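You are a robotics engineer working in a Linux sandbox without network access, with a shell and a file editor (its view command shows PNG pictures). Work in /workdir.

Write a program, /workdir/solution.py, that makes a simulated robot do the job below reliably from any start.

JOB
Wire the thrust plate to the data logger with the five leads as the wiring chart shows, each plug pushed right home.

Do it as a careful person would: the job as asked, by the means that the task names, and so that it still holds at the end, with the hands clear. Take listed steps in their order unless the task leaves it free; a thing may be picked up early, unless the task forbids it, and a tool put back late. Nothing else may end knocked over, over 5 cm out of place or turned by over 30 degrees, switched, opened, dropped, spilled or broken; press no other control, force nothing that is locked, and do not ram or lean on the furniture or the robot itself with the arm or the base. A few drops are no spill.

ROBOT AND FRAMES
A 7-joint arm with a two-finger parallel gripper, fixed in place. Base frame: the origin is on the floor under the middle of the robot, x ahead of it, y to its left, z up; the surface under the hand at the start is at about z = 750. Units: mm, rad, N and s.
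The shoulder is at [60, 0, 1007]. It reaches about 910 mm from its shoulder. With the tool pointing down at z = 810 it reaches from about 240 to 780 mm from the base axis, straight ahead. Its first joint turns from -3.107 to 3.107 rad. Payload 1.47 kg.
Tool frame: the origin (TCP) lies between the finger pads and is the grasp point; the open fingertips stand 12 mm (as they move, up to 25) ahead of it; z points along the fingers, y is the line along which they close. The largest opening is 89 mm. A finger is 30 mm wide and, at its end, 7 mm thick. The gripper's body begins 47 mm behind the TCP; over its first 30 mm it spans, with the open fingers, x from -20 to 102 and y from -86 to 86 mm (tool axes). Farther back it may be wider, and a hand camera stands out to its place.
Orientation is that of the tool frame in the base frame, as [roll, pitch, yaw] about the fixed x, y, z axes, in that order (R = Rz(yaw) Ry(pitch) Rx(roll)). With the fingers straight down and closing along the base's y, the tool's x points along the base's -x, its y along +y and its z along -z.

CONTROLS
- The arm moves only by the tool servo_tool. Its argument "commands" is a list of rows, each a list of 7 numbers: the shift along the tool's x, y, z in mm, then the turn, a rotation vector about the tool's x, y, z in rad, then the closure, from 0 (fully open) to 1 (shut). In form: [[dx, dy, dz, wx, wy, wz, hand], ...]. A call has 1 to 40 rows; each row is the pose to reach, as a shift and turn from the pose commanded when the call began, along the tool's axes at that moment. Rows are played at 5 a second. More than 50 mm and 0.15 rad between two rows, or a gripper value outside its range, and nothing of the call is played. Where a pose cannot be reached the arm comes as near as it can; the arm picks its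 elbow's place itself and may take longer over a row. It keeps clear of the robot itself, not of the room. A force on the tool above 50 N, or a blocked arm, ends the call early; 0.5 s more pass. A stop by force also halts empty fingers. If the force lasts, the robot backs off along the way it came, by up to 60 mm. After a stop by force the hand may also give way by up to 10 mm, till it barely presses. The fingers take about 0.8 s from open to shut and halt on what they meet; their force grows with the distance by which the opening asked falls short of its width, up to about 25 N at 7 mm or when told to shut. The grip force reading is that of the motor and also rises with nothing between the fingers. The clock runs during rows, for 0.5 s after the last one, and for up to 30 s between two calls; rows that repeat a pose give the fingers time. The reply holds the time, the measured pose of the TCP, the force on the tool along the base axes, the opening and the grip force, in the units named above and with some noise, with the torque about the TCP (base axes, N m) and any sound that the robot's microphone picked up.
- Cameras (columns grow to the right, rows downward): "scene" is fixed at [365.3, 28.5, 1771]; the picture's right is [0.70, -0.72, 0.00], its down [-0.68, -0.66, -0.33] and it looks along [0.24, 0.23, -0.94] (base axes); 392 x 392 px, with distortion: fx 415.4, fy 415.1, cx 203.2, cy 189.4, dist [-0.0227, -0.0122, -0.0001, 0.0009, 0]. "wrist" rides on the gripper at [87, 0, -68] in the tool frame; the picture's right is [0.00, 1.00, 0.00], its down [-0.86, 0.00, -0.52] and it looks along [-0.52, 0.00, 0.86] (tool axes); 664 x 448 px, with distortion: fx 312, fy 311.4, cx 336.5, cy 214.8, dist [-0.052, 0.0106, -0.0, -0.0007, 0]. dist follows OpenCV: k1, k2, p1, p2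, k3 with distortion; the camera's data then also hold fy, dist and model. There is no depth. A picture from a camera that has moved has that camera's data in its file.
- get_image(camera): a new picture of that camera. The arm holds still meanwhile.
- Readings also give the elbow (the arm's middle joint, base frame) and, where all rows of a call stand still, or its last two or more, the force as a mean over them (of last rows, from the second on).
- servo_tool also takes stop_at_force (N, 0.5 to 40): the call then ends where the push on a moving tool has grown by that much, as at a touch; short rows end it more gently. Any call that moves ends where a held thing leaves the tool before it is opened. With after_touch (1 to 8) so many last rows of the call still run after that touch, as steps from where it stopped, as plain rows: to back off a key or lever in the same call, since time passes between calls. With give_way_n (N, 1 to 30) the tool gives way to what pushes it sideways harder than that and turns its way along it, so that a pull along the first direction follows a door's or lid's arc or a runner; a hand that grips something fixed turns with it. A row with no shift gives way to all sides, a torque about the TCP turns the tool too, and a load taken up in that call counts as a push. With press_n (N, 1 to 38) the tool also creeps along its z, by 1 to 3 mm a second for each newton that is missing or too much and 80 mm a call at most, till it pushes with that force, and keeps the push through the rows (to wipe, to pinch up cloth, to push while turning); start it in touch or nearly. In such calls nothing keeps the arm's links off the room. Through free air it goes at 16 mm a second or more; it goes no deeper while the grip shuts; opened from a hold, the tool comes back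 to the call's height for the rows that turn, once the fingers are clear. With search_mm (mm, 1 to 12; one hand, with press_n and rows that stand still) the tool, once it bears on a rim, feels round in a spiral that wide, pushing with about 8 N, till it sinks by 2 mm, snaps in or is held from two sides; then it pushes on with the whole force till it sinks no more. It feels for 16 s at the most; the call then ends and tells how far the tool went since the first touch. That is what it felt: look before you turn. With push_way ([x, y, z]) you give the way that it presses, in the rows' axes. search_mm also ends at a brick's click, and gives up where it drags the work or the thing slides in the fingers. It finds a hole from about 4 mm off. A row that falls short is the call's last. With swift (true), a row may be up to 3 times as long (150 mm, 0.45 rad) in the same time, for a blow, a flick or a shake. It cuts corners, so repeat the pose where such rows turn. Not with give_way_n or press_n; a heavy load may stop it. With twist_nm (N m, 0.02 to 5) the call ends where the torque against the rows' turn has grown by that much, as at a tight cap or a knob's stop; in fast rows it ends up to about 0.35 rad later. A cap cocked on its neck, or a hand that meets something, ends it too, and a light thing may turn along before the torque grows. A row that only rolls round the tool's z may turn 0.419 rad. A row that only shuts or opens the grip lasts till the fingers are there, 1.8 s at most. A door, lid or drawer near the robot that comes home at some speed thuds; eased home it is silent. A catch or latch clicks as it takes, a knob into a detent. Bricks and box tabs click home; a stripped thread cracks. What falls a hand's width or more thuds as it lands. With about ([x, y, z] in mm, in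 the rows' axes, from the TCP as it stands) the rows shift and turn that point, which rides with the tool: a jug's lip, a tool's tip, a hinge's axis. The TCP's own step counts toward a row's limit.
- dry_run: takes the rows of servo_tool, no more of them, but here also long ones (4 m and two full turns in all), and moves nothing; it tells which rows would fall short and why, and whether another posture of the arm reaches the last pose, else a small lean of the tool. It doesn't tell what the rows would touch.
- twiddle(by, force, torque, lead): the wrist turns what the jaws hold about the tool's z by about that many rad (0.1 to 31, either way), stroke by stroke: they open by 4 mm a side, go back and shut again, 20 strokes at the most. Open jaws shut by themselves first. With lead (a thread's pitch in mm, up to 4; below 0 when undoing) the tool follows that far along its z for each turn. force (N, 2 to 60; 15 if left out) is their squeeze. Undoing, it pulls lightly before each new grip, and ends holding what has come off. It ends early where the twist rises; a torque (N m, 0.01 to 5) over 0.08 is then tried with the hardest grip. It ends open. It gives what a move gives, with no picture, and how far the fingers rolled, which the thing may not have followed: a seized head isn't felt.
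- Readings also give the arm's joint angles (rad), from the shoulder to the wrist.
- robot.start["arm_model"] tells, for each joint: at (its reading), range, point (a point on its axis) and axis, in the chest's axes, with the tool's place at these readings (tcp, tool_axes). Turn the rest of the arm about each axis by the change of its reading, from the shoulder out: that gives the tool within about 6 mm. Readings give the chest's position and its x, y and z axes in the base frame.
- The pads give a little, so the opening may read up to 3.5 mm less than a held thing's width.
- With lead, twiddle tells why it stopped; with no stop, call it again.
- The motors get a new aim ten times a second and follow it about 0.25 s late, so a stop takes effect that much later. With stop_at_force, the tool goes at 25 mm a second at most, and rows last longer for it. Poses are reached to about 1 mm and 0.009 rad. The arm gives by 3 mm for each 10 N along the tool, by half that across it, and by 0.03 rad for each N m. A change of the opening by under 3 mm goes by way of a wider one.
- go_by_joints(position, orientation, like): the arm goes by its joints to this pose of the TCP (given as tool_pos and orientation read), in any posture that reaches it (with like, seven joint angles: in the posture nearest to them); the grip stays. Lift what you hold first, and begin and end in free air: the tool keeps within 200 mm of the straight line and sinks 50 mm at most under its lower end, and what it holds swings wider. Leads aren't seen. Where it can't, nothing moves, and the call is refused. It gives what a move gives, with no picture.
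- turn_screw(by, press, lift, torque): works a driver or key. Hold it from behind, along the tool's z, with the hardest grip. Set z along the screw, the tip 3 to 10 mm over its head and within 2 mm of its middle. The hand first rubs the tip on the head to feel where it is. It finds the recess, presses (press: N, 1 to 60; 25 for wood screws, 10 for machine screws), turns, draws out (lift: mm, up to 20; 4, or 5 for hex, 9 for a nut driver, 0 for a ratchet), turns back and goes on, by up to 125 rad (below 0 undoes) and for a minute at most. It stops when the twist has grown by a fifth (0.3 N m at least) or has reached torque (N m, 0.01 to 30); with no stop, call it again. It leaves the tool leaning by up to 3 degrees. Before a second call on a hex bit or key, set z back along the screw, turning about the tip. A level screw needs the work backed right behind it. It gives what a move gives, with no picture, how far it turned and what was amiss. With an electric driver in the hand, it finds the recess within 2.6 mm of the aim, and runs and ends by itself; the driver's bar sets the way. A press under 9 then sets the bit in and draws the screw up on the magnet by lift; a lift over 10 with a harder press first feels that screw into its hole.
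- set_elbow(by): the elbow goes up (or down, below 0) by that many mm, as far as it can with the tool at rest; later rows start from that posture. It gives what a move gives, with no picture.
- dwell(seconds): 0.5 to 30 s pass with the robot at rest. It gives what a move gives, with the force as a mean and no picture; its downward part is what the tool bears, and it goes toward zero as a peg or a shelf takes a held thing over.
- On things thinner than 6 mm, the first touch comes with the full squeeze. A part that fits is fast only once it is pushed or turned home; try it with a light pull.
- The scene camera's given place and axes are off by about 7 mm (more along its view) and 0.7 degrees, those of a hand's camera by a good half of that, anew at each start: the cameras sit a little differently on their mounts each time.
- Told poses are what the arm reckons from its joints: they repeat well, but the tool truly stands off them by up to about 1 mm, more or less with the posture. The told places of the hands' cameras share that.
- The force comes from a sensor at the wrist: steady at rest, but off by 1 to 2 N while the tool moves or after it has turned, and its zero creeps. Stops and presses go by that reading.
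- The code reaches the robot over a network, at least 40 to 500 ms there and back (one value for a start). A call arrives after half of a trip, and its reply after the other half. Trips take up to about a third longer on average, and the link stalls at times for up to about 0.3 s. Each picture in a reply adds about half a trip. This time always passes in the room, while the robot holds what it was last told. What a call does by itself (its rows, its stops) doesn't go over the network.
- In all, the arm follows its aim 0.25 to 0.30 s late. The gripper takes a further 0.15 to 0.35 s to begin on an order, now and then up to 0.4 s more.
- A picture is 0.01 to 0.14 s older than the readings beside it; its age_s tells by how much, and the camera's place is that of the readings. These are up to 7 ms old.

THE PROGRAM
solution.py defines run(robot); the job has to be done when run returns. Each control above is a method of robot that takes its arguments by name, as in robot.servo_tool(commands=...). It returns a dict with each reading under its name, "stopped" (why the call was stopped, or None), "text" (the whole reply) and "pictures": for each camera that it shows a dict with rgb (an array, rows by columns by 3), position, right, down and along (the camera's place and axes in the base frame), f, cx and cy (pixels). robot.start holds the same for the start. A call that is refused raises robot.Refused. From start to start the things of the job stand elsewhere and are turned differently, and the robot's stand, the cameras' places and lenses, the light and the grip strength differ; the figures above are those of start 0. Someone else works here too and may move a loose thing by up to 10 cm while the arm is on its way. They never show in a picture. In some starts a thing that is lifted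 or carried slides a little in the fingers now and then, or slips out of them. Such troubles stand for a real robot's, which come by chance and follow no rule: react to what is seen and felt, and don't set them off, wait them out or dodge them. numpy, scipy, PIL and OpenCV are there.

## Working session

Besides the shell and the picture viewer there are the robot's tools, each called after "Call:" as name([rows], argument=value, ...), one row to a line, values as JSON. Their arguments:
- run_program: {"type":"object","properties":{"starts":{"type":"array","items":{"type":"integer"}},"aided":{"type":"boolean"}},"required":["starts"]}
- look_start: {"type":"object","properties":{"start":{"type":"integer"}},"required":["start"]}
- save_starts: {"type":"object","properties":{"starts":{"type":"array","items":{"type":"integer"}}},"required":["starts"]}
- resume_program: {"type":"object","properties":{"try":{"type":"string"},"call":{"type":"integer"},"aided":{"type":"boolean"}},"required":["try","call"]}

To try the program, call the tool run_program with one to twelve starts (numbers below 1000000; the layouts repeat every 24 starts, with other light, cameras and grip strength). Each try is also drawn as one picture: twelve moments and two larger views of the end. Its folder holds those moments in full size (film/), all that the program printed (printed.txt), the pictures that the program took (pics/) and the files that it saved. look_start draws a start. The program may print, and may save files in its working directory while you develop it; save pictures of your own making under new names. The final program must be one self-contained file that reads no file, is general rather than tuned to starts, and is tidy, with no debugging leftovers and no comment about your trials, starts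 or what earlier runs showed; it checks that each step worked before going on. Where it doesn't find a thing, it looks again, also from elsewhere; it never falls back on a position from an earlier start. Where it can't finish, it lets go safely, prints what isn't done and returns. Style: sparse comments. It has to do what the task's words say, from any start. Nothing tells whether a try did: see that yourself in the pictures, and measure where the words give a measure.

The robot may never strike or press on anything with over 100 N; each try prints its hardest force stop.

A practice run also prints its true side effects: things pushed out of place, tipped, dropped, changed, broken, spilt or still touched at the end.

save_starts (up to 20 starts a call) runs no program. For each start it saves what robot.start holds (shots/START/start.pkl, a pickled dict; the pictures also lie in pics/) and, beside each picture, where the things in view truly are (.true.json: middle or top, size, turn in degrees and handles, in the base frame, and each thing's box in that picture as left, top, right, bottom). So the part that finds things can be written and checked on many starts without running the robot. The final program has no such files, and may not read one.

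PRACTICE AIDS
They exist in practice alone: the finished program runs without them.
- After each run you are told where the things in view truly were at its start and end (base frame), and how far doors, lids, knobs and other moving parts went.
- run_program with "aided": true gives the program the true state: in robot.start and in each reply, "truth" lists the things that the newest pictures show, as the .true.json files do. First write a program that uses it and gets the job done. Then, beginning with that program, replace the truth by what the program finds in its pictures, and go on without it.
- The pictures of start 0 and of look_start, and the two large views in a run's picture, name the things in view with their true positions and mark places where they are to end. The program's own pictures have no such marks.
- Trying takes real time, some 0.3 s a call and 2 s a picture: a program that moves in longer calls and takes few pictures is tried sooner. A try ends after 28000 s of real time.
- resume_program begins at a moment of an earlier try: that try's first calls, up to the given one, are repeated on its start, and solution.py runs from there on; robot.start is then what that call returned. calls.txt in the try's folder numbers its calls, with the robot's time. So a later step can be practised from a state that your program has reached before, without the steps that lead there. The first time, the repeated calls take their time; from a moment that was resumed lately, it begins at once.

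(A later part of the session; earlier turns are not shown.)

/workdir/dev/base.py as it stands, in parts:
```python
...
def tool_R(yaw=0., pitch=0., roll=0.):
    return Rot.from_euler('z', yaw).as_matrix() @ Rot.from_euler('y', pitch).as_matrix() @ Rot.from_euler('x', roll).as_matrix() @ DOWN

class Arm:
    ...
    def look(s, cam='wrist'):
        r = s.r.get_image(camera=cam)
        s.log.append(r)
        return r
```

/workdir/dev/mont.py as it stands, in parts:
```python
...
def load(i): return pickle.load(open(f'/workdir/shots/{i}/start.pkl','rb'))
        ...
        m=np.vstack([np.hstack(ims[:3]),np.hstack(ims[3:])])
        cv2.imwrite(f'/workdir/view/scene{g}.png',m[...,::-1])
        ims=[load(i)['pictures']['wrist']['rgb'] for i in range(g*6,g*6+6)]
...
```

Call:
run_program(starts=[24], aided=true)

```text
start 24: the program ran to its end; ended at 55 s after 34 calls; force stops 0; side effects: none; picture: runs/003_start24/film.png
truly, at the start (base frame, mm): white lead middle [596.0, 149.0, 753.0]; white plug middle [604.0, 342.0, 757.0], turned 177.0 degrees; white plug middle [587.0, -44.0, 757.0], turned -2.0 degrees; red lead middle [581.0, 129.0, 753.0]; red plug middle [594.0, 423.0, 757.0], turned 175.0 degrees; red plug middle [570.0, -165.0, 757.0], turned -2.0 degrees; green lead middle [523.0, 130.0, 754.0]; green plug middle [475.0, 355.0, 758.0], turned -157.0 degrees; green plug middle [523.0, -103.0, 757.0], turned 0.0 degrees; blue lead middle [506.0, 223.0, 753.0]; blue plug middle [547.0, 513.0, 757.0], turned 176.0 degrees; blue plug middle [469.0, -68.0, 757.0], turned -8.0 degrees; yellow lead middle [422.0, 206.0, 753.0]; yellow plug middle [415.0, 441.0, 757.0], turned -178.0 degrees; yellow plug middle [430.0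, -28.0, 757.0], turned 2.0 degrees
truly, at the end (base frame, mm): white lead middle [596.0, 149.0, 753.0]; white plug middle [604.0, 342.0, 757.0], turned 177.0 degrees; white plug middle [587.0, -44.0, 757.0], turned -2.0 degrees; red lead middle [581.0, 129.0, 753.0]; red plug middle [594.0, 423.0, 757.0], turned 175.0 degrees; red plug middle [570.0, -165.0, 757.0], turned -2.0 degrees; green lead middle [523.0, 130.0, 754.0]; green plug middle [475.0, 355.0, 758.0], turned -157.0 degrees; green plug middle [523.0, -103.0, 757.0], turned 0.0 degrees; blue lead middle [506.0, 223.0, 753.0]; blue plug middle [547.0, 513.0, 757.0], turned 176.0 degrees; blue plug middle [469.0, -68.0, 757.0], turned -8.0 degrees; yellow lead middle [422.0, 206.0, 753.0]; yellow plug middle [415.0, 441.0, 757.0], turned -178.0 degrees; yellow plug middle [430.0, -28.0, 757.0], turned 2.0 degrees; mug middle [690.0, -370.0, 972.0], turned -120.0 degrees
4, 1.143, 1.522, -0.778, 1.295, -2.112]
elbow: [297.1, -1.0, 1188.0]
joints allow a turn about the tool's z of: [5.585, -1.047]
chest position: [-0.0, 0.1, 1007.1]
chest axes: [[1.0, 0.0001, 0.0], [-0.0001, 1.0, 0.0], [0.0, 0.0, 1.0]]
time: 19.6
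tool_pos: [599.9, 330.8, 849.3]
orientation: [-3.14, -0.002, 3.139]
contact_force: [-0.2, 0.2, -0.1]
torque: [-0.03, -0.01, 0.01]
gripper_width: 88.8
gripper_force: 0.1
joint angles: [-0.112, 0.967, 1.037, 1.382, -0.84, 1.264, -2.159]
elbow: [320.2, 16.0, 1152.0]
joints allow a turn about the tool's z of: [5.76, -0.873]
chest position: [-0.0, 0.0, 1007.1]
chest axes: [[1.0, 0.0, 0.0], [0.0, 1.0, 0.0], [0.0, 0.0, 1.0]]
time: 22.4
tool_pos: [519.8, 330.2, 850.1]
orientation: [-3.138, 0.698, -3.138]
contact_force: [0.0, 0.1, -0.3]
torque: [-0.04, -0.04, -0.02]
gripper_width: 88.8
gripper_force: 0.0
joint angles: [-0.176, 0.475, 0.958, 2.159, -1.593, 0.752, -1.22]
elbow: [226.0, 13.9, 1254.0]
joints allow a turn about the tool's z of: [4.189, -1.745]
chest position: [-0.0, 0.0, 1007.1]
chest axes: [[1.0, 0.0, 0.0], [0.0, 1.0, 0.0], [0.0, 0.0, 1.0]]
time: 32.5
tool_pos: [439.5, 440.0, 800.0]
orientation: [-3.14, 0.004, -3.14]
contact_force: [-0.1, 0.0, 0.0]
mean force: [-0.07, 0.13, -0.1]
torque: [-0.01, -0.01, 0.0]
gripper_width: 18.0
gripper_force: 0.0
joint angles: [0.07, 0.883, 1.005, 1.702, -0.853, 1.058, -1.775]
elbow: [301.0, 60.9, 1171.1]
joints allow a turn about the tool's z of: [5.934, -1.396]
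chest position: [-0.0, 0.0, 1007.1]
chest axes: [[1.0, 0.0, 0.0], [0.0, 1.0, 0.0], [0.0, 0.0, 1.0]]
time: 43.5
tool_pos: [439.9, -29.5, 800.1]
orientation: [-3.141, 0.004, -3.14]
contact_force: [-0.1, 0.0, 0.0]
mean force: [-0.04, 0.02, 0.03]
torque: [0.01, -0.01, 0.0]
gripper_width: 17.6
gripper_force: 0.0
joint angles: [-1.627, 0.836, 1.538, 2.477, -1.086, 0.995, -2.45]
elbow: [100.0, -221.1, 1201.9]
joints allow a turn about the tool's z of: [6.109, -0.698]
chest position: [-0.0, 0.0, 1007.1]
chest axes: [[1.0, 0.0, 0.0], [0.0, 1.0, 0.0], [0.0, 0.0, 1.0]]
time: 52.6
tool_pos: [590.3, -43.8, 849.7]
orientation: [-3.138, 0.001, -3.14]
contact_force: [-0.1, 0.1, -0.2]
mean force: [-0.14, 0.14, -0.13]
torque: [-0.02, -0.01, 0.01]
gripper_width: 18.0
gripper_force: 0.1
joint angles: [-1.147, 0.881, 1.323, 1.885, -0.944, 1.185, -2.621]
elbow: [203.1, -193.2, 1183.0]
joints allow a turn about the tool's z of: [6.283, -0.524]
chest position: [-0.0, 0.0, 1007.1]
chest axes: [[1.0, 0.0, 0.0], [0.0, 1.0, 0.0], [0.0, 0.0, 1.0]]
```

```bash
cd /workdir && ls runs/003_start24 runs/003_start24/pics runs/003_start24/film; head -40 runs/003_start24/printed.txt; cat runs/003_start24/calls.txt | head -20
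```

```text
runs/003_start24:
calls.txt
film
film.png
log.pkl
pics
printed.txt
solution.py

runs/003_start24/film:
00_0s.png
01_5s.png
02_11s.png
03_18s.png
04_23s.png
05_29s.png
06_29s.png
07_35s.png
08_40s.png
09_46s.png
10_53s.png
11_55s.png

runs/003_start24/pics:
000_scene.json
000_scene.png
000_wrist.json
000_wrist.png
002_wrist.json
002_wrist.png
005_wrist.json
005_wrist.png
007_wrist.json
007_wrist.png
010_wrist.json
010_wrist.png
014_wrist.json
014_wrist.png
016_wrist.json
016_wrist.png
018_wrist.json
018_wrist.png
024_wrist.json
024_wrist.png
026_wrist.json
026_wrist.png
032_wrist.json
032_wrist.png
034_wrist.json
034_wrist.png
039_wrist.json
039_wrist.png
042_wrist.json
042_wrist.png
time: 1.9
tool_pos: [449.7, 200.8, 1099.9]
orientation: [-3.14, 0.0, 3.141]
contact_force: [-0.1, 0.1, 0.0]
torque: [-0.01, -0.02, 0.0]
gripper_width: 88.8
gripper_force: 0.0
joint angles: [1.328, -0.188, -0.763, 1.801, -0.131, 1.478, -2.553]
elbow: [90.8, -26.1, 1302.0]
joints allow a turn about the tool's z of: [5.585, -0.524]
chest position: [-0.0, 0.0, 1007.1]
chest axes: [[1.0, 0.0001, 0.0], [-0.0001, 1.0, 0.0], [0.0, 0.0, 1.0]]
dict_keys(['stopped', 'text', 'time', 'tool_pos', 'orientation', 'contact_force', 'torque', 'gripper_width', 'gripper_force', 'joint angles', 'elbow', "joints allow a turn about the tool's z of", 'chest position', 'chest axes', 'truth', 'pictures']) dict_keys([])
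taken
dict_keys(['stopped', 'text', 'taken', 'truth', 'pictures'])
time: 5.2
tool_pos: [560.4, 50.3, 900.3]
orientation: [-3.14, 0.0, 3.14]
contact_force: [-0.1, 0.3, -0.2]
torque: [-0.04, -0.03, 0.01]
gripper_width: 88.8
gripper_force: 0.0
joint angles: [0.195, 0.182, -0.099, 2.019, 0.021, 0.941, -3.056]
elbow: [162.9, 14.9, 1286.0]
joints allow a turn about the tool's z of: [6.283, 0.0]
chest position: [-0.0, 0.0, 1007.1]
chest axes: [[1.0, -0.0001, 0.0], [0.0001, 1.0, 0.0], [0.0, 0.0, 1.0]]
time: 7.3
tool_pos: [599.9, 50.0, 849.1]
orientation: [-3.14, 0.0, 3.141]
contact_force: [0.1, 0.2, -0.2]
torque: [-0.03, 0.01, 0.0]
gripper_width: 88.8
gripper_force: 0.1
joint angles: [0.122, 0.375, -0.033, 1.906, 0.014, 0.862, -3.058]
elbow: [214.9, 17.0, 1260.0]
joints allow a turn about the tool's z of: [6.283, 0.0]
chest position: [-0.0, 0.0, 1007.1]
chest axes: [[1.0, 0.0, 0.0], [0.0, 1.0, 0.0], [0.0, 0.0, 1.0]]
time: 11.5
1 1.9 s servo_tool
2 2.3 s get_image
3 5.2 s servo_tool
4 5.6 s get_image
5 7.3 s servo_tool
6 7.7 s get_image
7 11.5 s servo_tool
8 11.8 s get_image
9 14.9 s servo_tool
10 17.6 s servo_tool
11 17.9 s get_image
12 19.6 s servo_tool
13 19.9 s get_image
14 22.4 s servo_tool
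15 22.8 s get_image
16 25.2 s servo_tool
17 27.3 s servo_tool
18 29.0 s servo_tool
19 29.4 s get_image
20 32.5 s servo_tool
```

View /workdir/runs/003_start24/film.png

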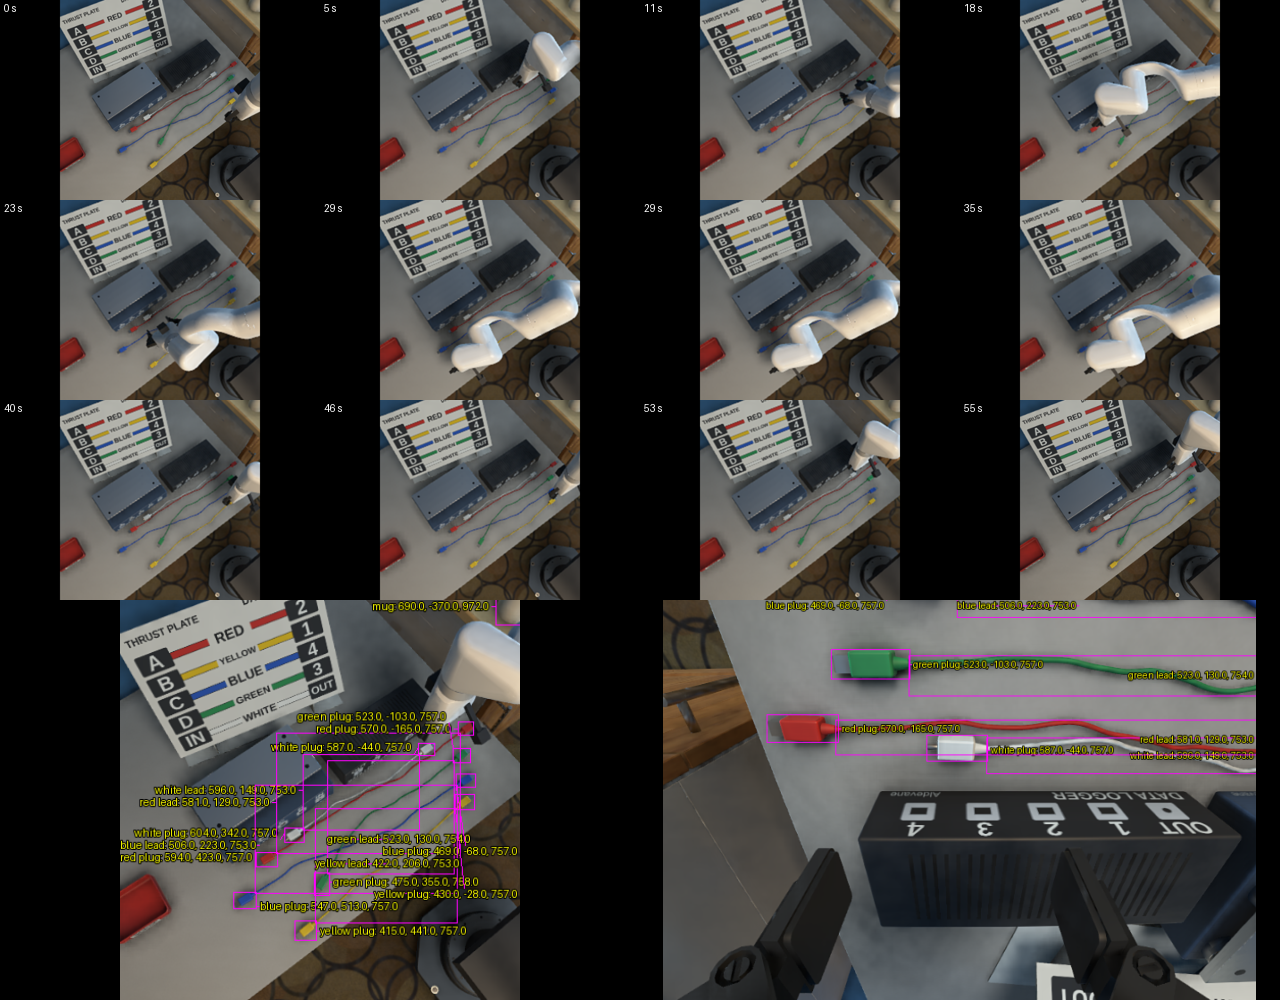

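```bash
cd /workdir && cat > dev/m.py <<'E'
import cv2,sys,numpy as np
# m.py out cols scale files...
out,cols,sc=sys.argv[1],int(sys.argv[2]),float(sys.argv[3])
ims=[]
for f in sys.argv[4:]:
    crop=None
    if ':' in f:
        f,c=f.split(':'); crop=[int(v) for v in c.split(',')]
    im=cv2.imread(f)
    if crop: im=im[crop[1]:crop[3],crop[0]:crop[2]]
    im=cv2.resize(im,None,fx=sc,fy=sc,interpolation=cv2.INTER_CUBIC if sc>1 else cv2.INTER_AREA)
    cv2.putText(im,f.split('/')[-1][:14],(3,12),0,.4,(0,255,255),1)
    ims.append(im)
h=max(i.shape[0] for i in ims); w=max(i.shape[1] for i in ims)
ims=[cv2.copyMakeBorder(i,0,h-i.shape[0],0,w-i.shape[1],0) for i in ims]
while len(ims)%cols: ims.append(np.zeros_like(ims[0]))
cv2.imwrite('/workdir/view/'+out+'.png',np.vstack([np.hstack(ims[i:i+cols]) for i in range(0,len(ims),cols)]))
E
P=runs/003_start24/pics; python3 dev/m.py a 2 1 $P/005_wrist.png $P/007_wrist.png $P/010_wrist.png $P/014_wrist.png $P/016_wrist.png $P/018_wrist.png;  python3 dev/m.py b 2 1 $P/002_wrist.png $P/024_wrist.png $P/026_wrist.png $P/032_wrist.png $P/034_wrist.png $P/042_wrist.png
```

```text
(no output)
```

View /workdir/view/a.png

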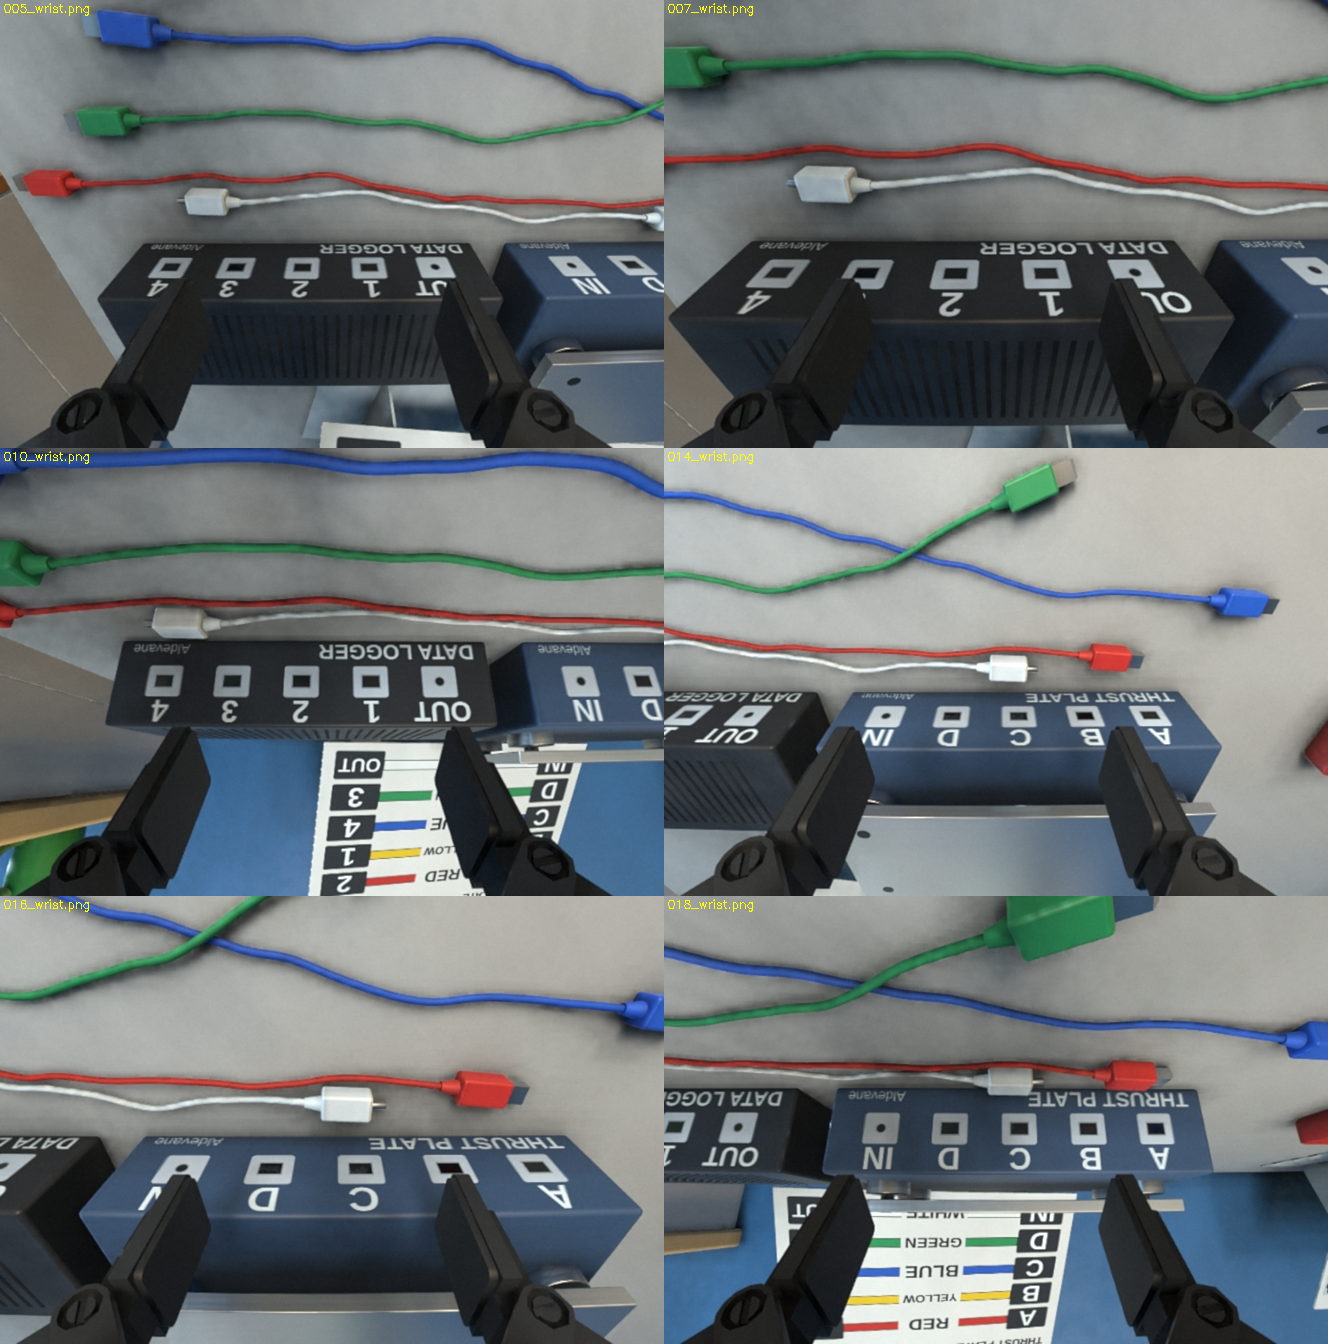

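View /workdir/view/b.png

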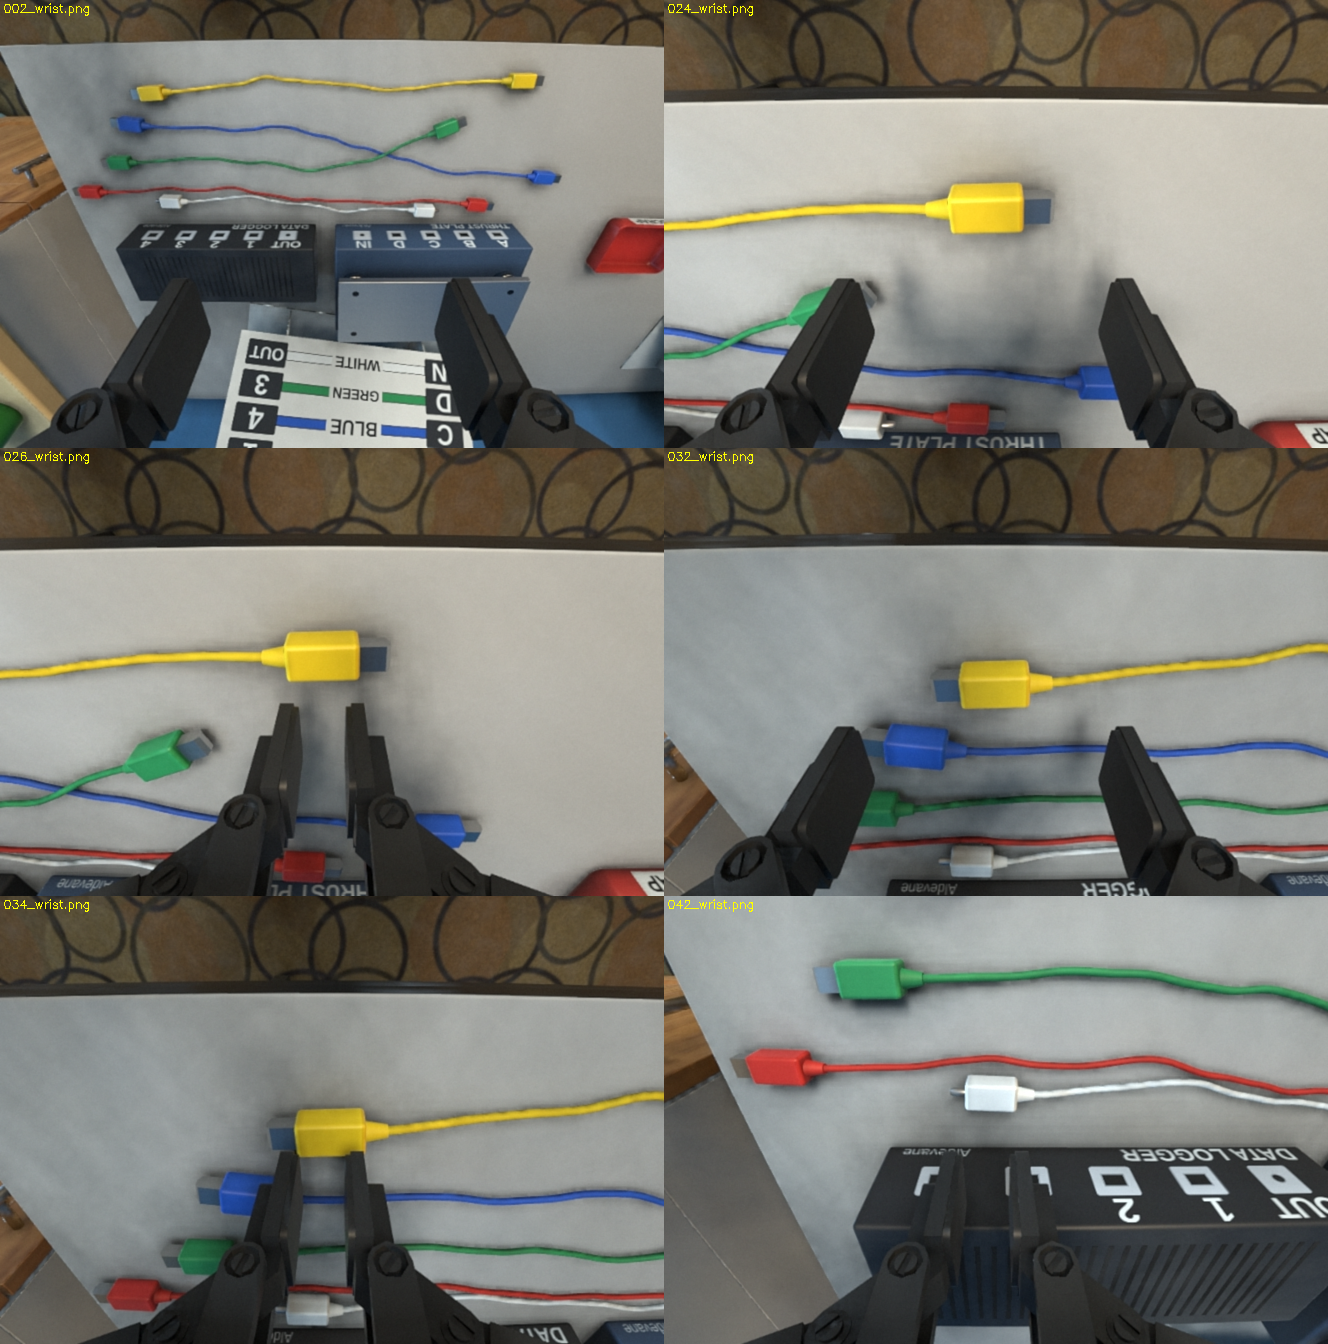

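```bash
cd /workdir && P=runs/003_start24/pics; python3 dev/m.py a 2 4 $P/010_wrist.png:270,180,500,290 $P/007_wrist.png:250,220,480,330 $P/026_wrist.png:230,160,460,270 $P/026_wrist.png:60,250,290,360 $P/016_wrist.png:290,150,520,260 $P/024_wrist.png:150,338,380,448
```

```text
(no output)
```

View /workdir/view/a.png

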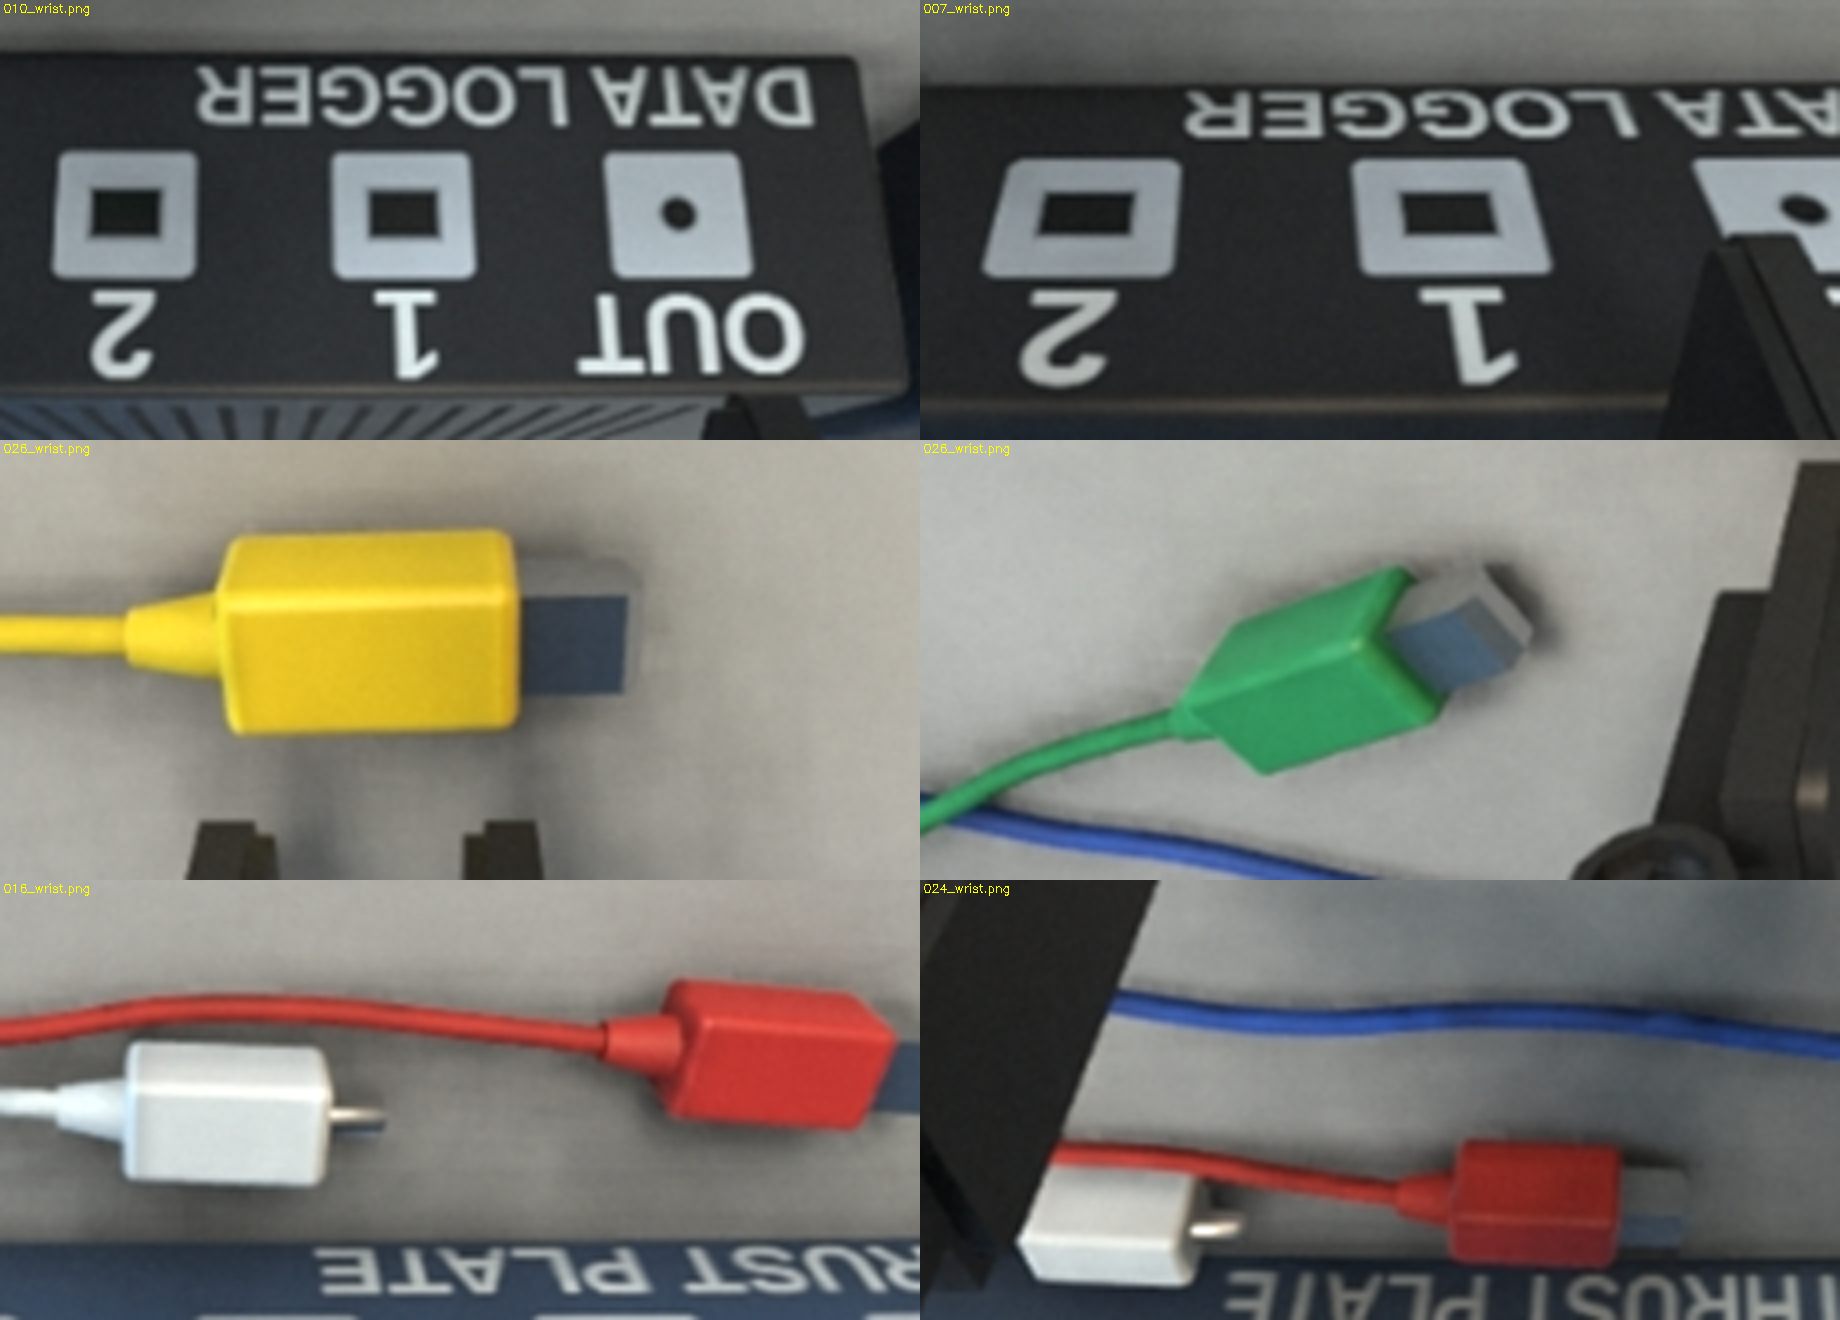

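```bash
cd /workdir && cat > dev/cam.py <<'E'
import numpy as np, cv2, json
class Cam:
    def __init__(s, d, rgb=None):
        s.rgb = d.get('rgb', rgb)
        s.p = np.array(d['position'], float)
        s.R = np.array([d['right'], d['down'], d['along']], float).T
        s.K = np.array([[d['f'], 0, d['cx']], [0, d.get('fy', d['f']), d['cy']], [0, 0, 1.]])
        s.dist = np.array(d.get('dist', np.zeros(5)), float)
    def proj(s, P):
        q = (np.asarray(P, float) - s.p) @ s.R
        x, y = q[..., 0] / q[..., 2], q[..., 1] / q[..., 2]
        k1, k2, p1, p2, k3 = s.dist; r2 = x * x + y * y
        k = 1 + r2 * (k1 + r2 * (k2 + r2 * k3))
        xd = x * k + 2 * p1 * x * y + p2 * (r2 + 2 * x * x); yd = y * k + p1 * (r2 + 2 * y * y) + 2 * p2 * x * y
        return np.stack([s.K[0, 0] * xd + s.K[0, 2], s.K[1, 1] * yd + s.K[1, 2]], -1)
    def ray(s, uv):
        uv = np.asarray(uv, float)
        n = cv2.undistortPoints(uv.reshape(-1, 1, 2), s.K, s.dist).reshape(uv.shape)
        d = np.concatenate([n, np.ones(n.shape[:-1] + (1,))], -1) @ s.R.T
        return d / np.linalg.norm(d, axis=-1, keepdims=True)
    def onplane(s, uv, p0, n):
        d = s.ray(uv); t = (np.dot(np.array(p0) - s.p, n)) / (d @ np.array(n, float))
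        return s.p + d * t[..., None]
    def onz(s, uv, z): return s.onplane(uv, [0, 0, z], [0, 0, 1.])
def loadpic(path):
    return Cam(json.load(open(path + '.json')), cv2.imread(path + '.png')[..., ::-1].copy())
def tri(obs):
    A = np.zeros((3, 3)); b = np.zeros(3)
    for c, uv in obs:
        d = c.ray(uv); M = np.eye(3) - np.outer(d, d); A += M; b += M @ c.p
    X = np.linalg.solve(A, b)
    return X, [np.round(c.proj(X) - uv, 1) for c, uv in obs]
def ortho(c, o, u, v, W, H, res):
    a, b = np.meshgrid(np.arange(W) * res, np.arange(H) * res)
    P = np.array(o, float) + a[..., None] * np.array(u, float) + b[..., None] * np.array(v, float)
    m = c.proj(P).astype(np.float32)
    return cv2.remap(c.rgb, m[..., 0], m[..., 1], cv2.INTER_CUBIC)
E
cat > dev/t1.py <<'E'
import sys; sys.path.insert(0,'dev')
from cam import *
np.set_printoptions(precision=1,suppress=True)
P='runs/003_start24/pics/'
C={k:loadpic(P+k+'_wrist') for k in '002 005 007 010 014 016 018 024 026 042'.split()}
def holes(c):
    g=cv2.cvtColor(c.rgb,cv2.COLOR_RGB2GRAY)
    m=(g>110).astype(np.uint8)
    cs,h=cv2.findContours(m,cv2.RETR_CCOMP,cv2.CHAIN_APPROX_NONE)
    out=[]
    for i,k in enumerate(cs):
        if h[0,i,3]>=0 and 30<cv2.contourArea(k)<600 and cv2.contourArea(cs[h[0,i,3]])<2500 and cv2.contourArea(cs[h[0,i,3]])>400:
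            M=cv2.moments(k); out.append(np.array([M['m10']/M['m00'],M['m01']/M['m00']]))
    return sorted(out,key=lambda v:v[0])
H={k:holes(c) for k,c in C.items()}
for k in H: print(k,np.array(H[k]).round(1).tolist())
E
python3 dev/t1.py
```

```text
002 []
005 [[170.5, 266.6], [235.5, 267.0], [302.0, 267.0], [368.5, 266.9], [434.5, 266.4], [571.1, 265.0], [631.3, 264.0]]
007 [[115.0, 272.2], [291.1, 273.0], [381.6, 273.0], [470.5, 272.0], [511.7, 301.7], [650.3, 269.4]]
010 [[163.9, 232.2], [231.6, 232.9], [301.1, 233.0], [370.3, 232.7], [439.1, 233.0], [580.4, 232.7], [642.5, 233.0]]
014 [[23.2, 266.0], [81.7, 287.6], [84.3, 266.6], [221.5, 267.4], [287.6, 267.6], [354.1, 267.5], [420.4, 267.5], [485.6, 267.0]]
016 [[181.3, 271.7], [262.9, 302.5], [269.9, 272.0], [360.1, 272.0], [535.9, 270.5]]
018 [[10.3, 230.5], [73.7, 230.8], [216.5, 231.6], [285.4, 232.0], [354.6, 232.0], [423.8, 232.5], [426.1, 257.9], [427.4, 266.9], [491.3, 232.0]]
024 []
026 []
042 [[449.8, 283.5], [533.8, 283.1], [614.2, 281.9]]
```

```bash
cd /workdir && cat >> dev/t1.py <<'E'
S={'4':[('005',0),('007',0),('010',0)],'3':[('005',1),('010',1)],'2':[('005',2),('007',1),('010',2),('042',0)],'1':[('005',3),('007',2),('010',3),('042',1)],
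'OUT':[('005',4),('007',3),('010',4),('014',2),('018',1)],'IN':[('005',5),('010',5),('014',3),('016',0),('018',2)],'D':[('010',6),('014',4),('016',2),('018',3)],'C':[('014',5),('016',3),('018',4)],'B':[('014',6),('018',5)],'A':[('014',7),('016',4),('018',8)]}
X={}
for k,o in S.items():
    X[k],e=tri([(C[a],H[a][i]) for a,i in o]); print(k,X[k],np.array(e).tolist())
u=X['4']-X['OUT']; u[2]=0; u/=np.linalg.norm(u)
a=ortho(C['010'],X['OUT']-u*50+[0,0,50],u,[0,0,-1],1500,500,.2)
u=X['IN']-X['A']; u[2]=0; u/=np.linalg.norm(u)
b=ortho(C['018'],X['A']-u*50+[0,0,50],u,[0,0,-1],1500,500,.2)
c=ortho(C['026'],[440,480,765],[0,-1,0],[-1,0,0],750,250,.1*1.3)
d=ortho(C['016'],[620,390,765],[0,-1,0],[-1,0,0],750,250,.1*1.3)
im=np.vstack([a,b,np.hstack([c,d])]).copy()
im[:1000:50,::5]=(255,0,255); im[:1000:5,::50]=(255,0,255)
cv2.imwrite('view/a.png',im[...,::-1])
E
python3 dev/t1.py | tail -10
```

```text
4 [631.8 -78.6 784. ] [[0.7, 0.5], [-1.0, -0.5], [-0.1, -0.1]]
3 [630.6 -27.2 784.7] [[0.3, 0.0], [-0.3, 0.0]]
2 [631.9  23.7 783.3] [[0.1, 0.4], [-0.8, -0.6], [-0.6, -1.1], [1.8, 1.3]]
1 [632.2  75.  783. ] [[0.0, 0.4], [-0.9, -0.6], [-0.4, -1.0], [1.9, 1.1]]
OUT [633.2 127.4 782.5] [[0.9, 1.2], [0.5, 0.7], [0.3, -1.6], [-1.1, 0.9], [-1.1, -1.2]]
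IN [633.7 239.4 781.9] [[1.5, 1.4], [1.2, -1.9], [-0.4, 1.4], [-1.5, 0.8], [-0.5, -1.7]]
D [633.3 291.6 782.7] [[2.4, -1.5], [-0.3, 1.8], [-1.1, 1.5], [-0.4, -1.1]]
C [630.4 343.4 784.2] [[0.2, 0.3], [-0.3, -0.5], [0.0, 0.0]]
B [629.8 394.2 784.6] [[0.2, -0.0], [-0.2, -0.0]]
A [630.6 445.2 783.8] [[-0.1, 0.2], [1.0, -0.2], [-0.5, -0.2]]
```

View /workdir/view/a.png

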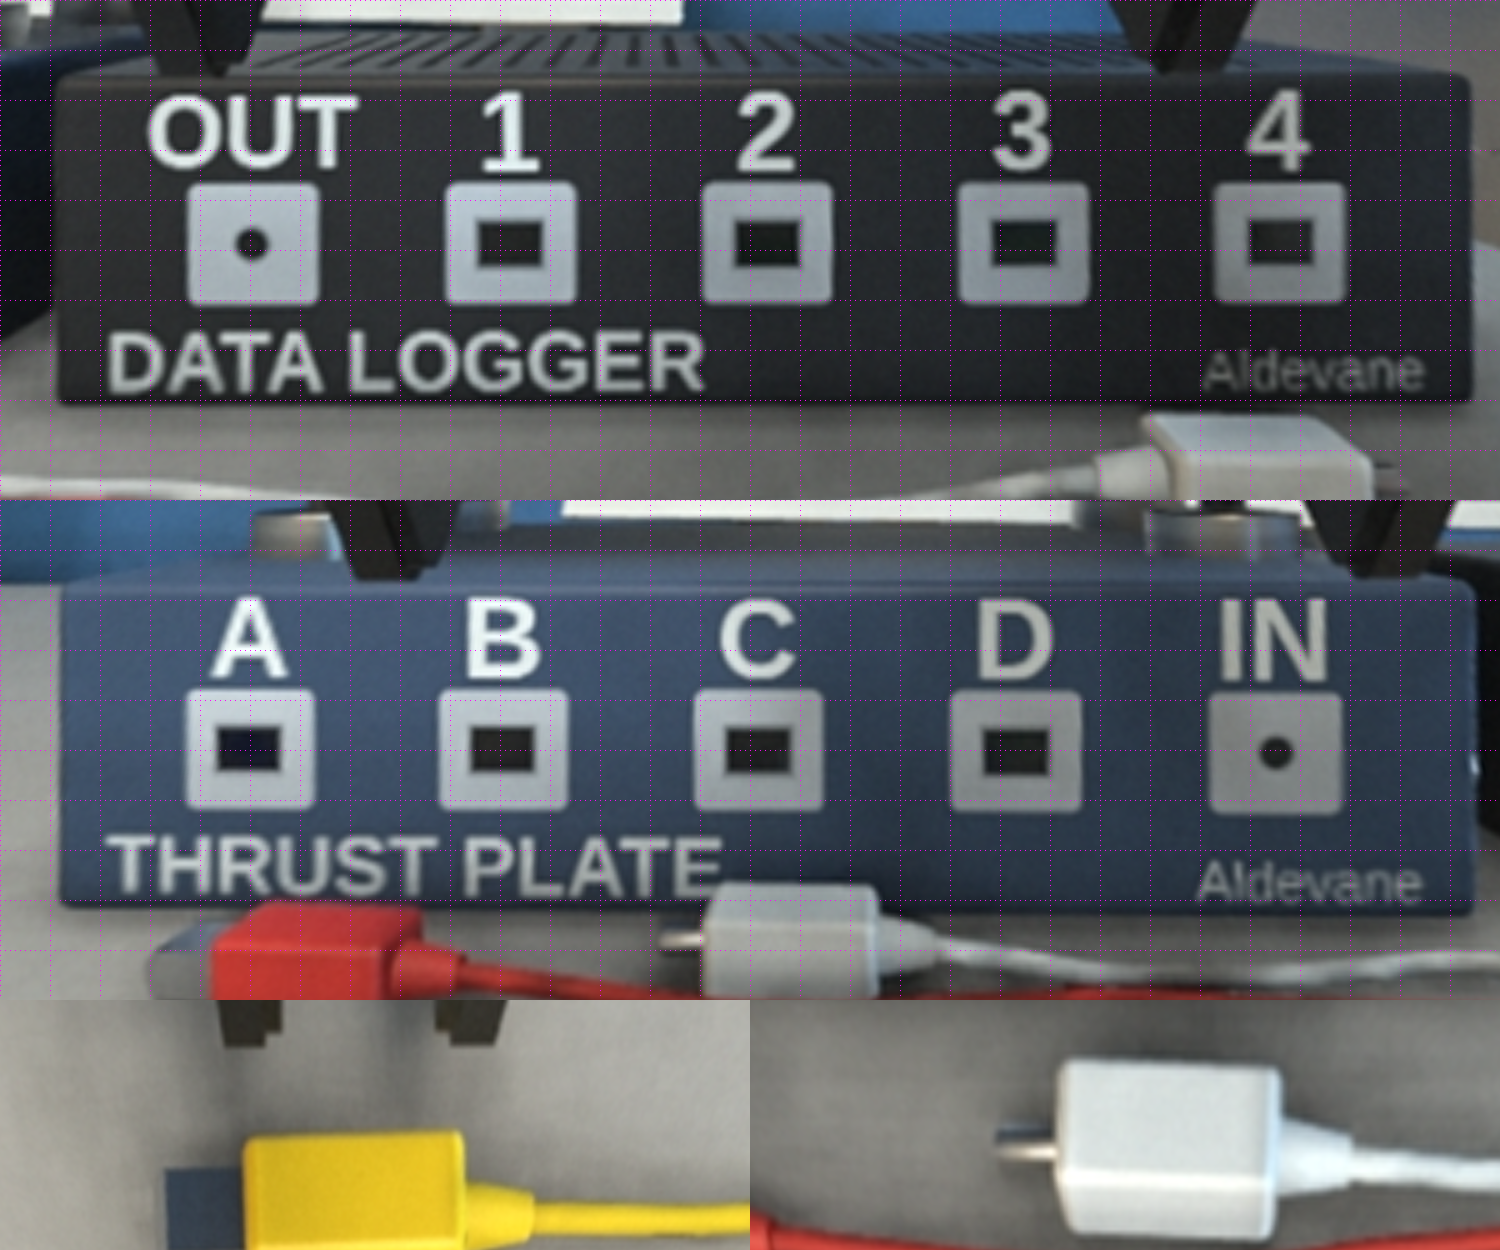

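```bash
cd /workdir && cat dev/base.py > solution.py; cat >> solution.py <<'E'

def run(robot):
    a = Arm(robot)
    def jump(p, R, like):
        try:
            r = robot.go_by_joints(position=[float(v) for v in p], orientation=[float(v) for v in Rot.from_matrix(R).as_euler('xyz')], like=like)
        except robot.Refused as e:
            print('refused', p, e); return
        a.p = np.array(p, float); a.R = R; a.last = r
        print(r['time'], r['tool_pos'], r['orientation'], r['joint angles'], r['stopped'])
        x = a.look(); x['pose'] = r
    neg = [0.4, 0, 0.2, 1.6, 0, 1.5, -2.5]
    mid = [0.4, 0, 0., 1.6, 0, 1.5, 0.]
    jump([420, 230, 1120], tool_R(), neg)
    jump([440, 350, 930], tool_R(0, -0.4), neg)
    jump([440, 100, 930], tool_R(0, -0.4), neg)
    jump([460, 330, 930], tool_R(-0.9, -0.3), neg)
    jump([440, 230, 1000], tool_R(0, -0.6) @ Rot.from_euler('z', 1.57).as_matrix(), [0.4, 0, 0, 1.6, 0, 1.0, -1.2])
    F = Rot.from_euler('z', np.pi).as_matrix()
    jump([430, 230, 1100], tool_R(0, -0.55) @ F, mid)
    jump([430, 450, 1000], tool_R(0, -0.55) @ F, mid)
    jump([430, 20, 1000], tool_R(0, -0.55) @ F, mid)
    pickle.dump(a.log, open('log.pkl', 'wb'))
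E
```

```text
(no output)
```

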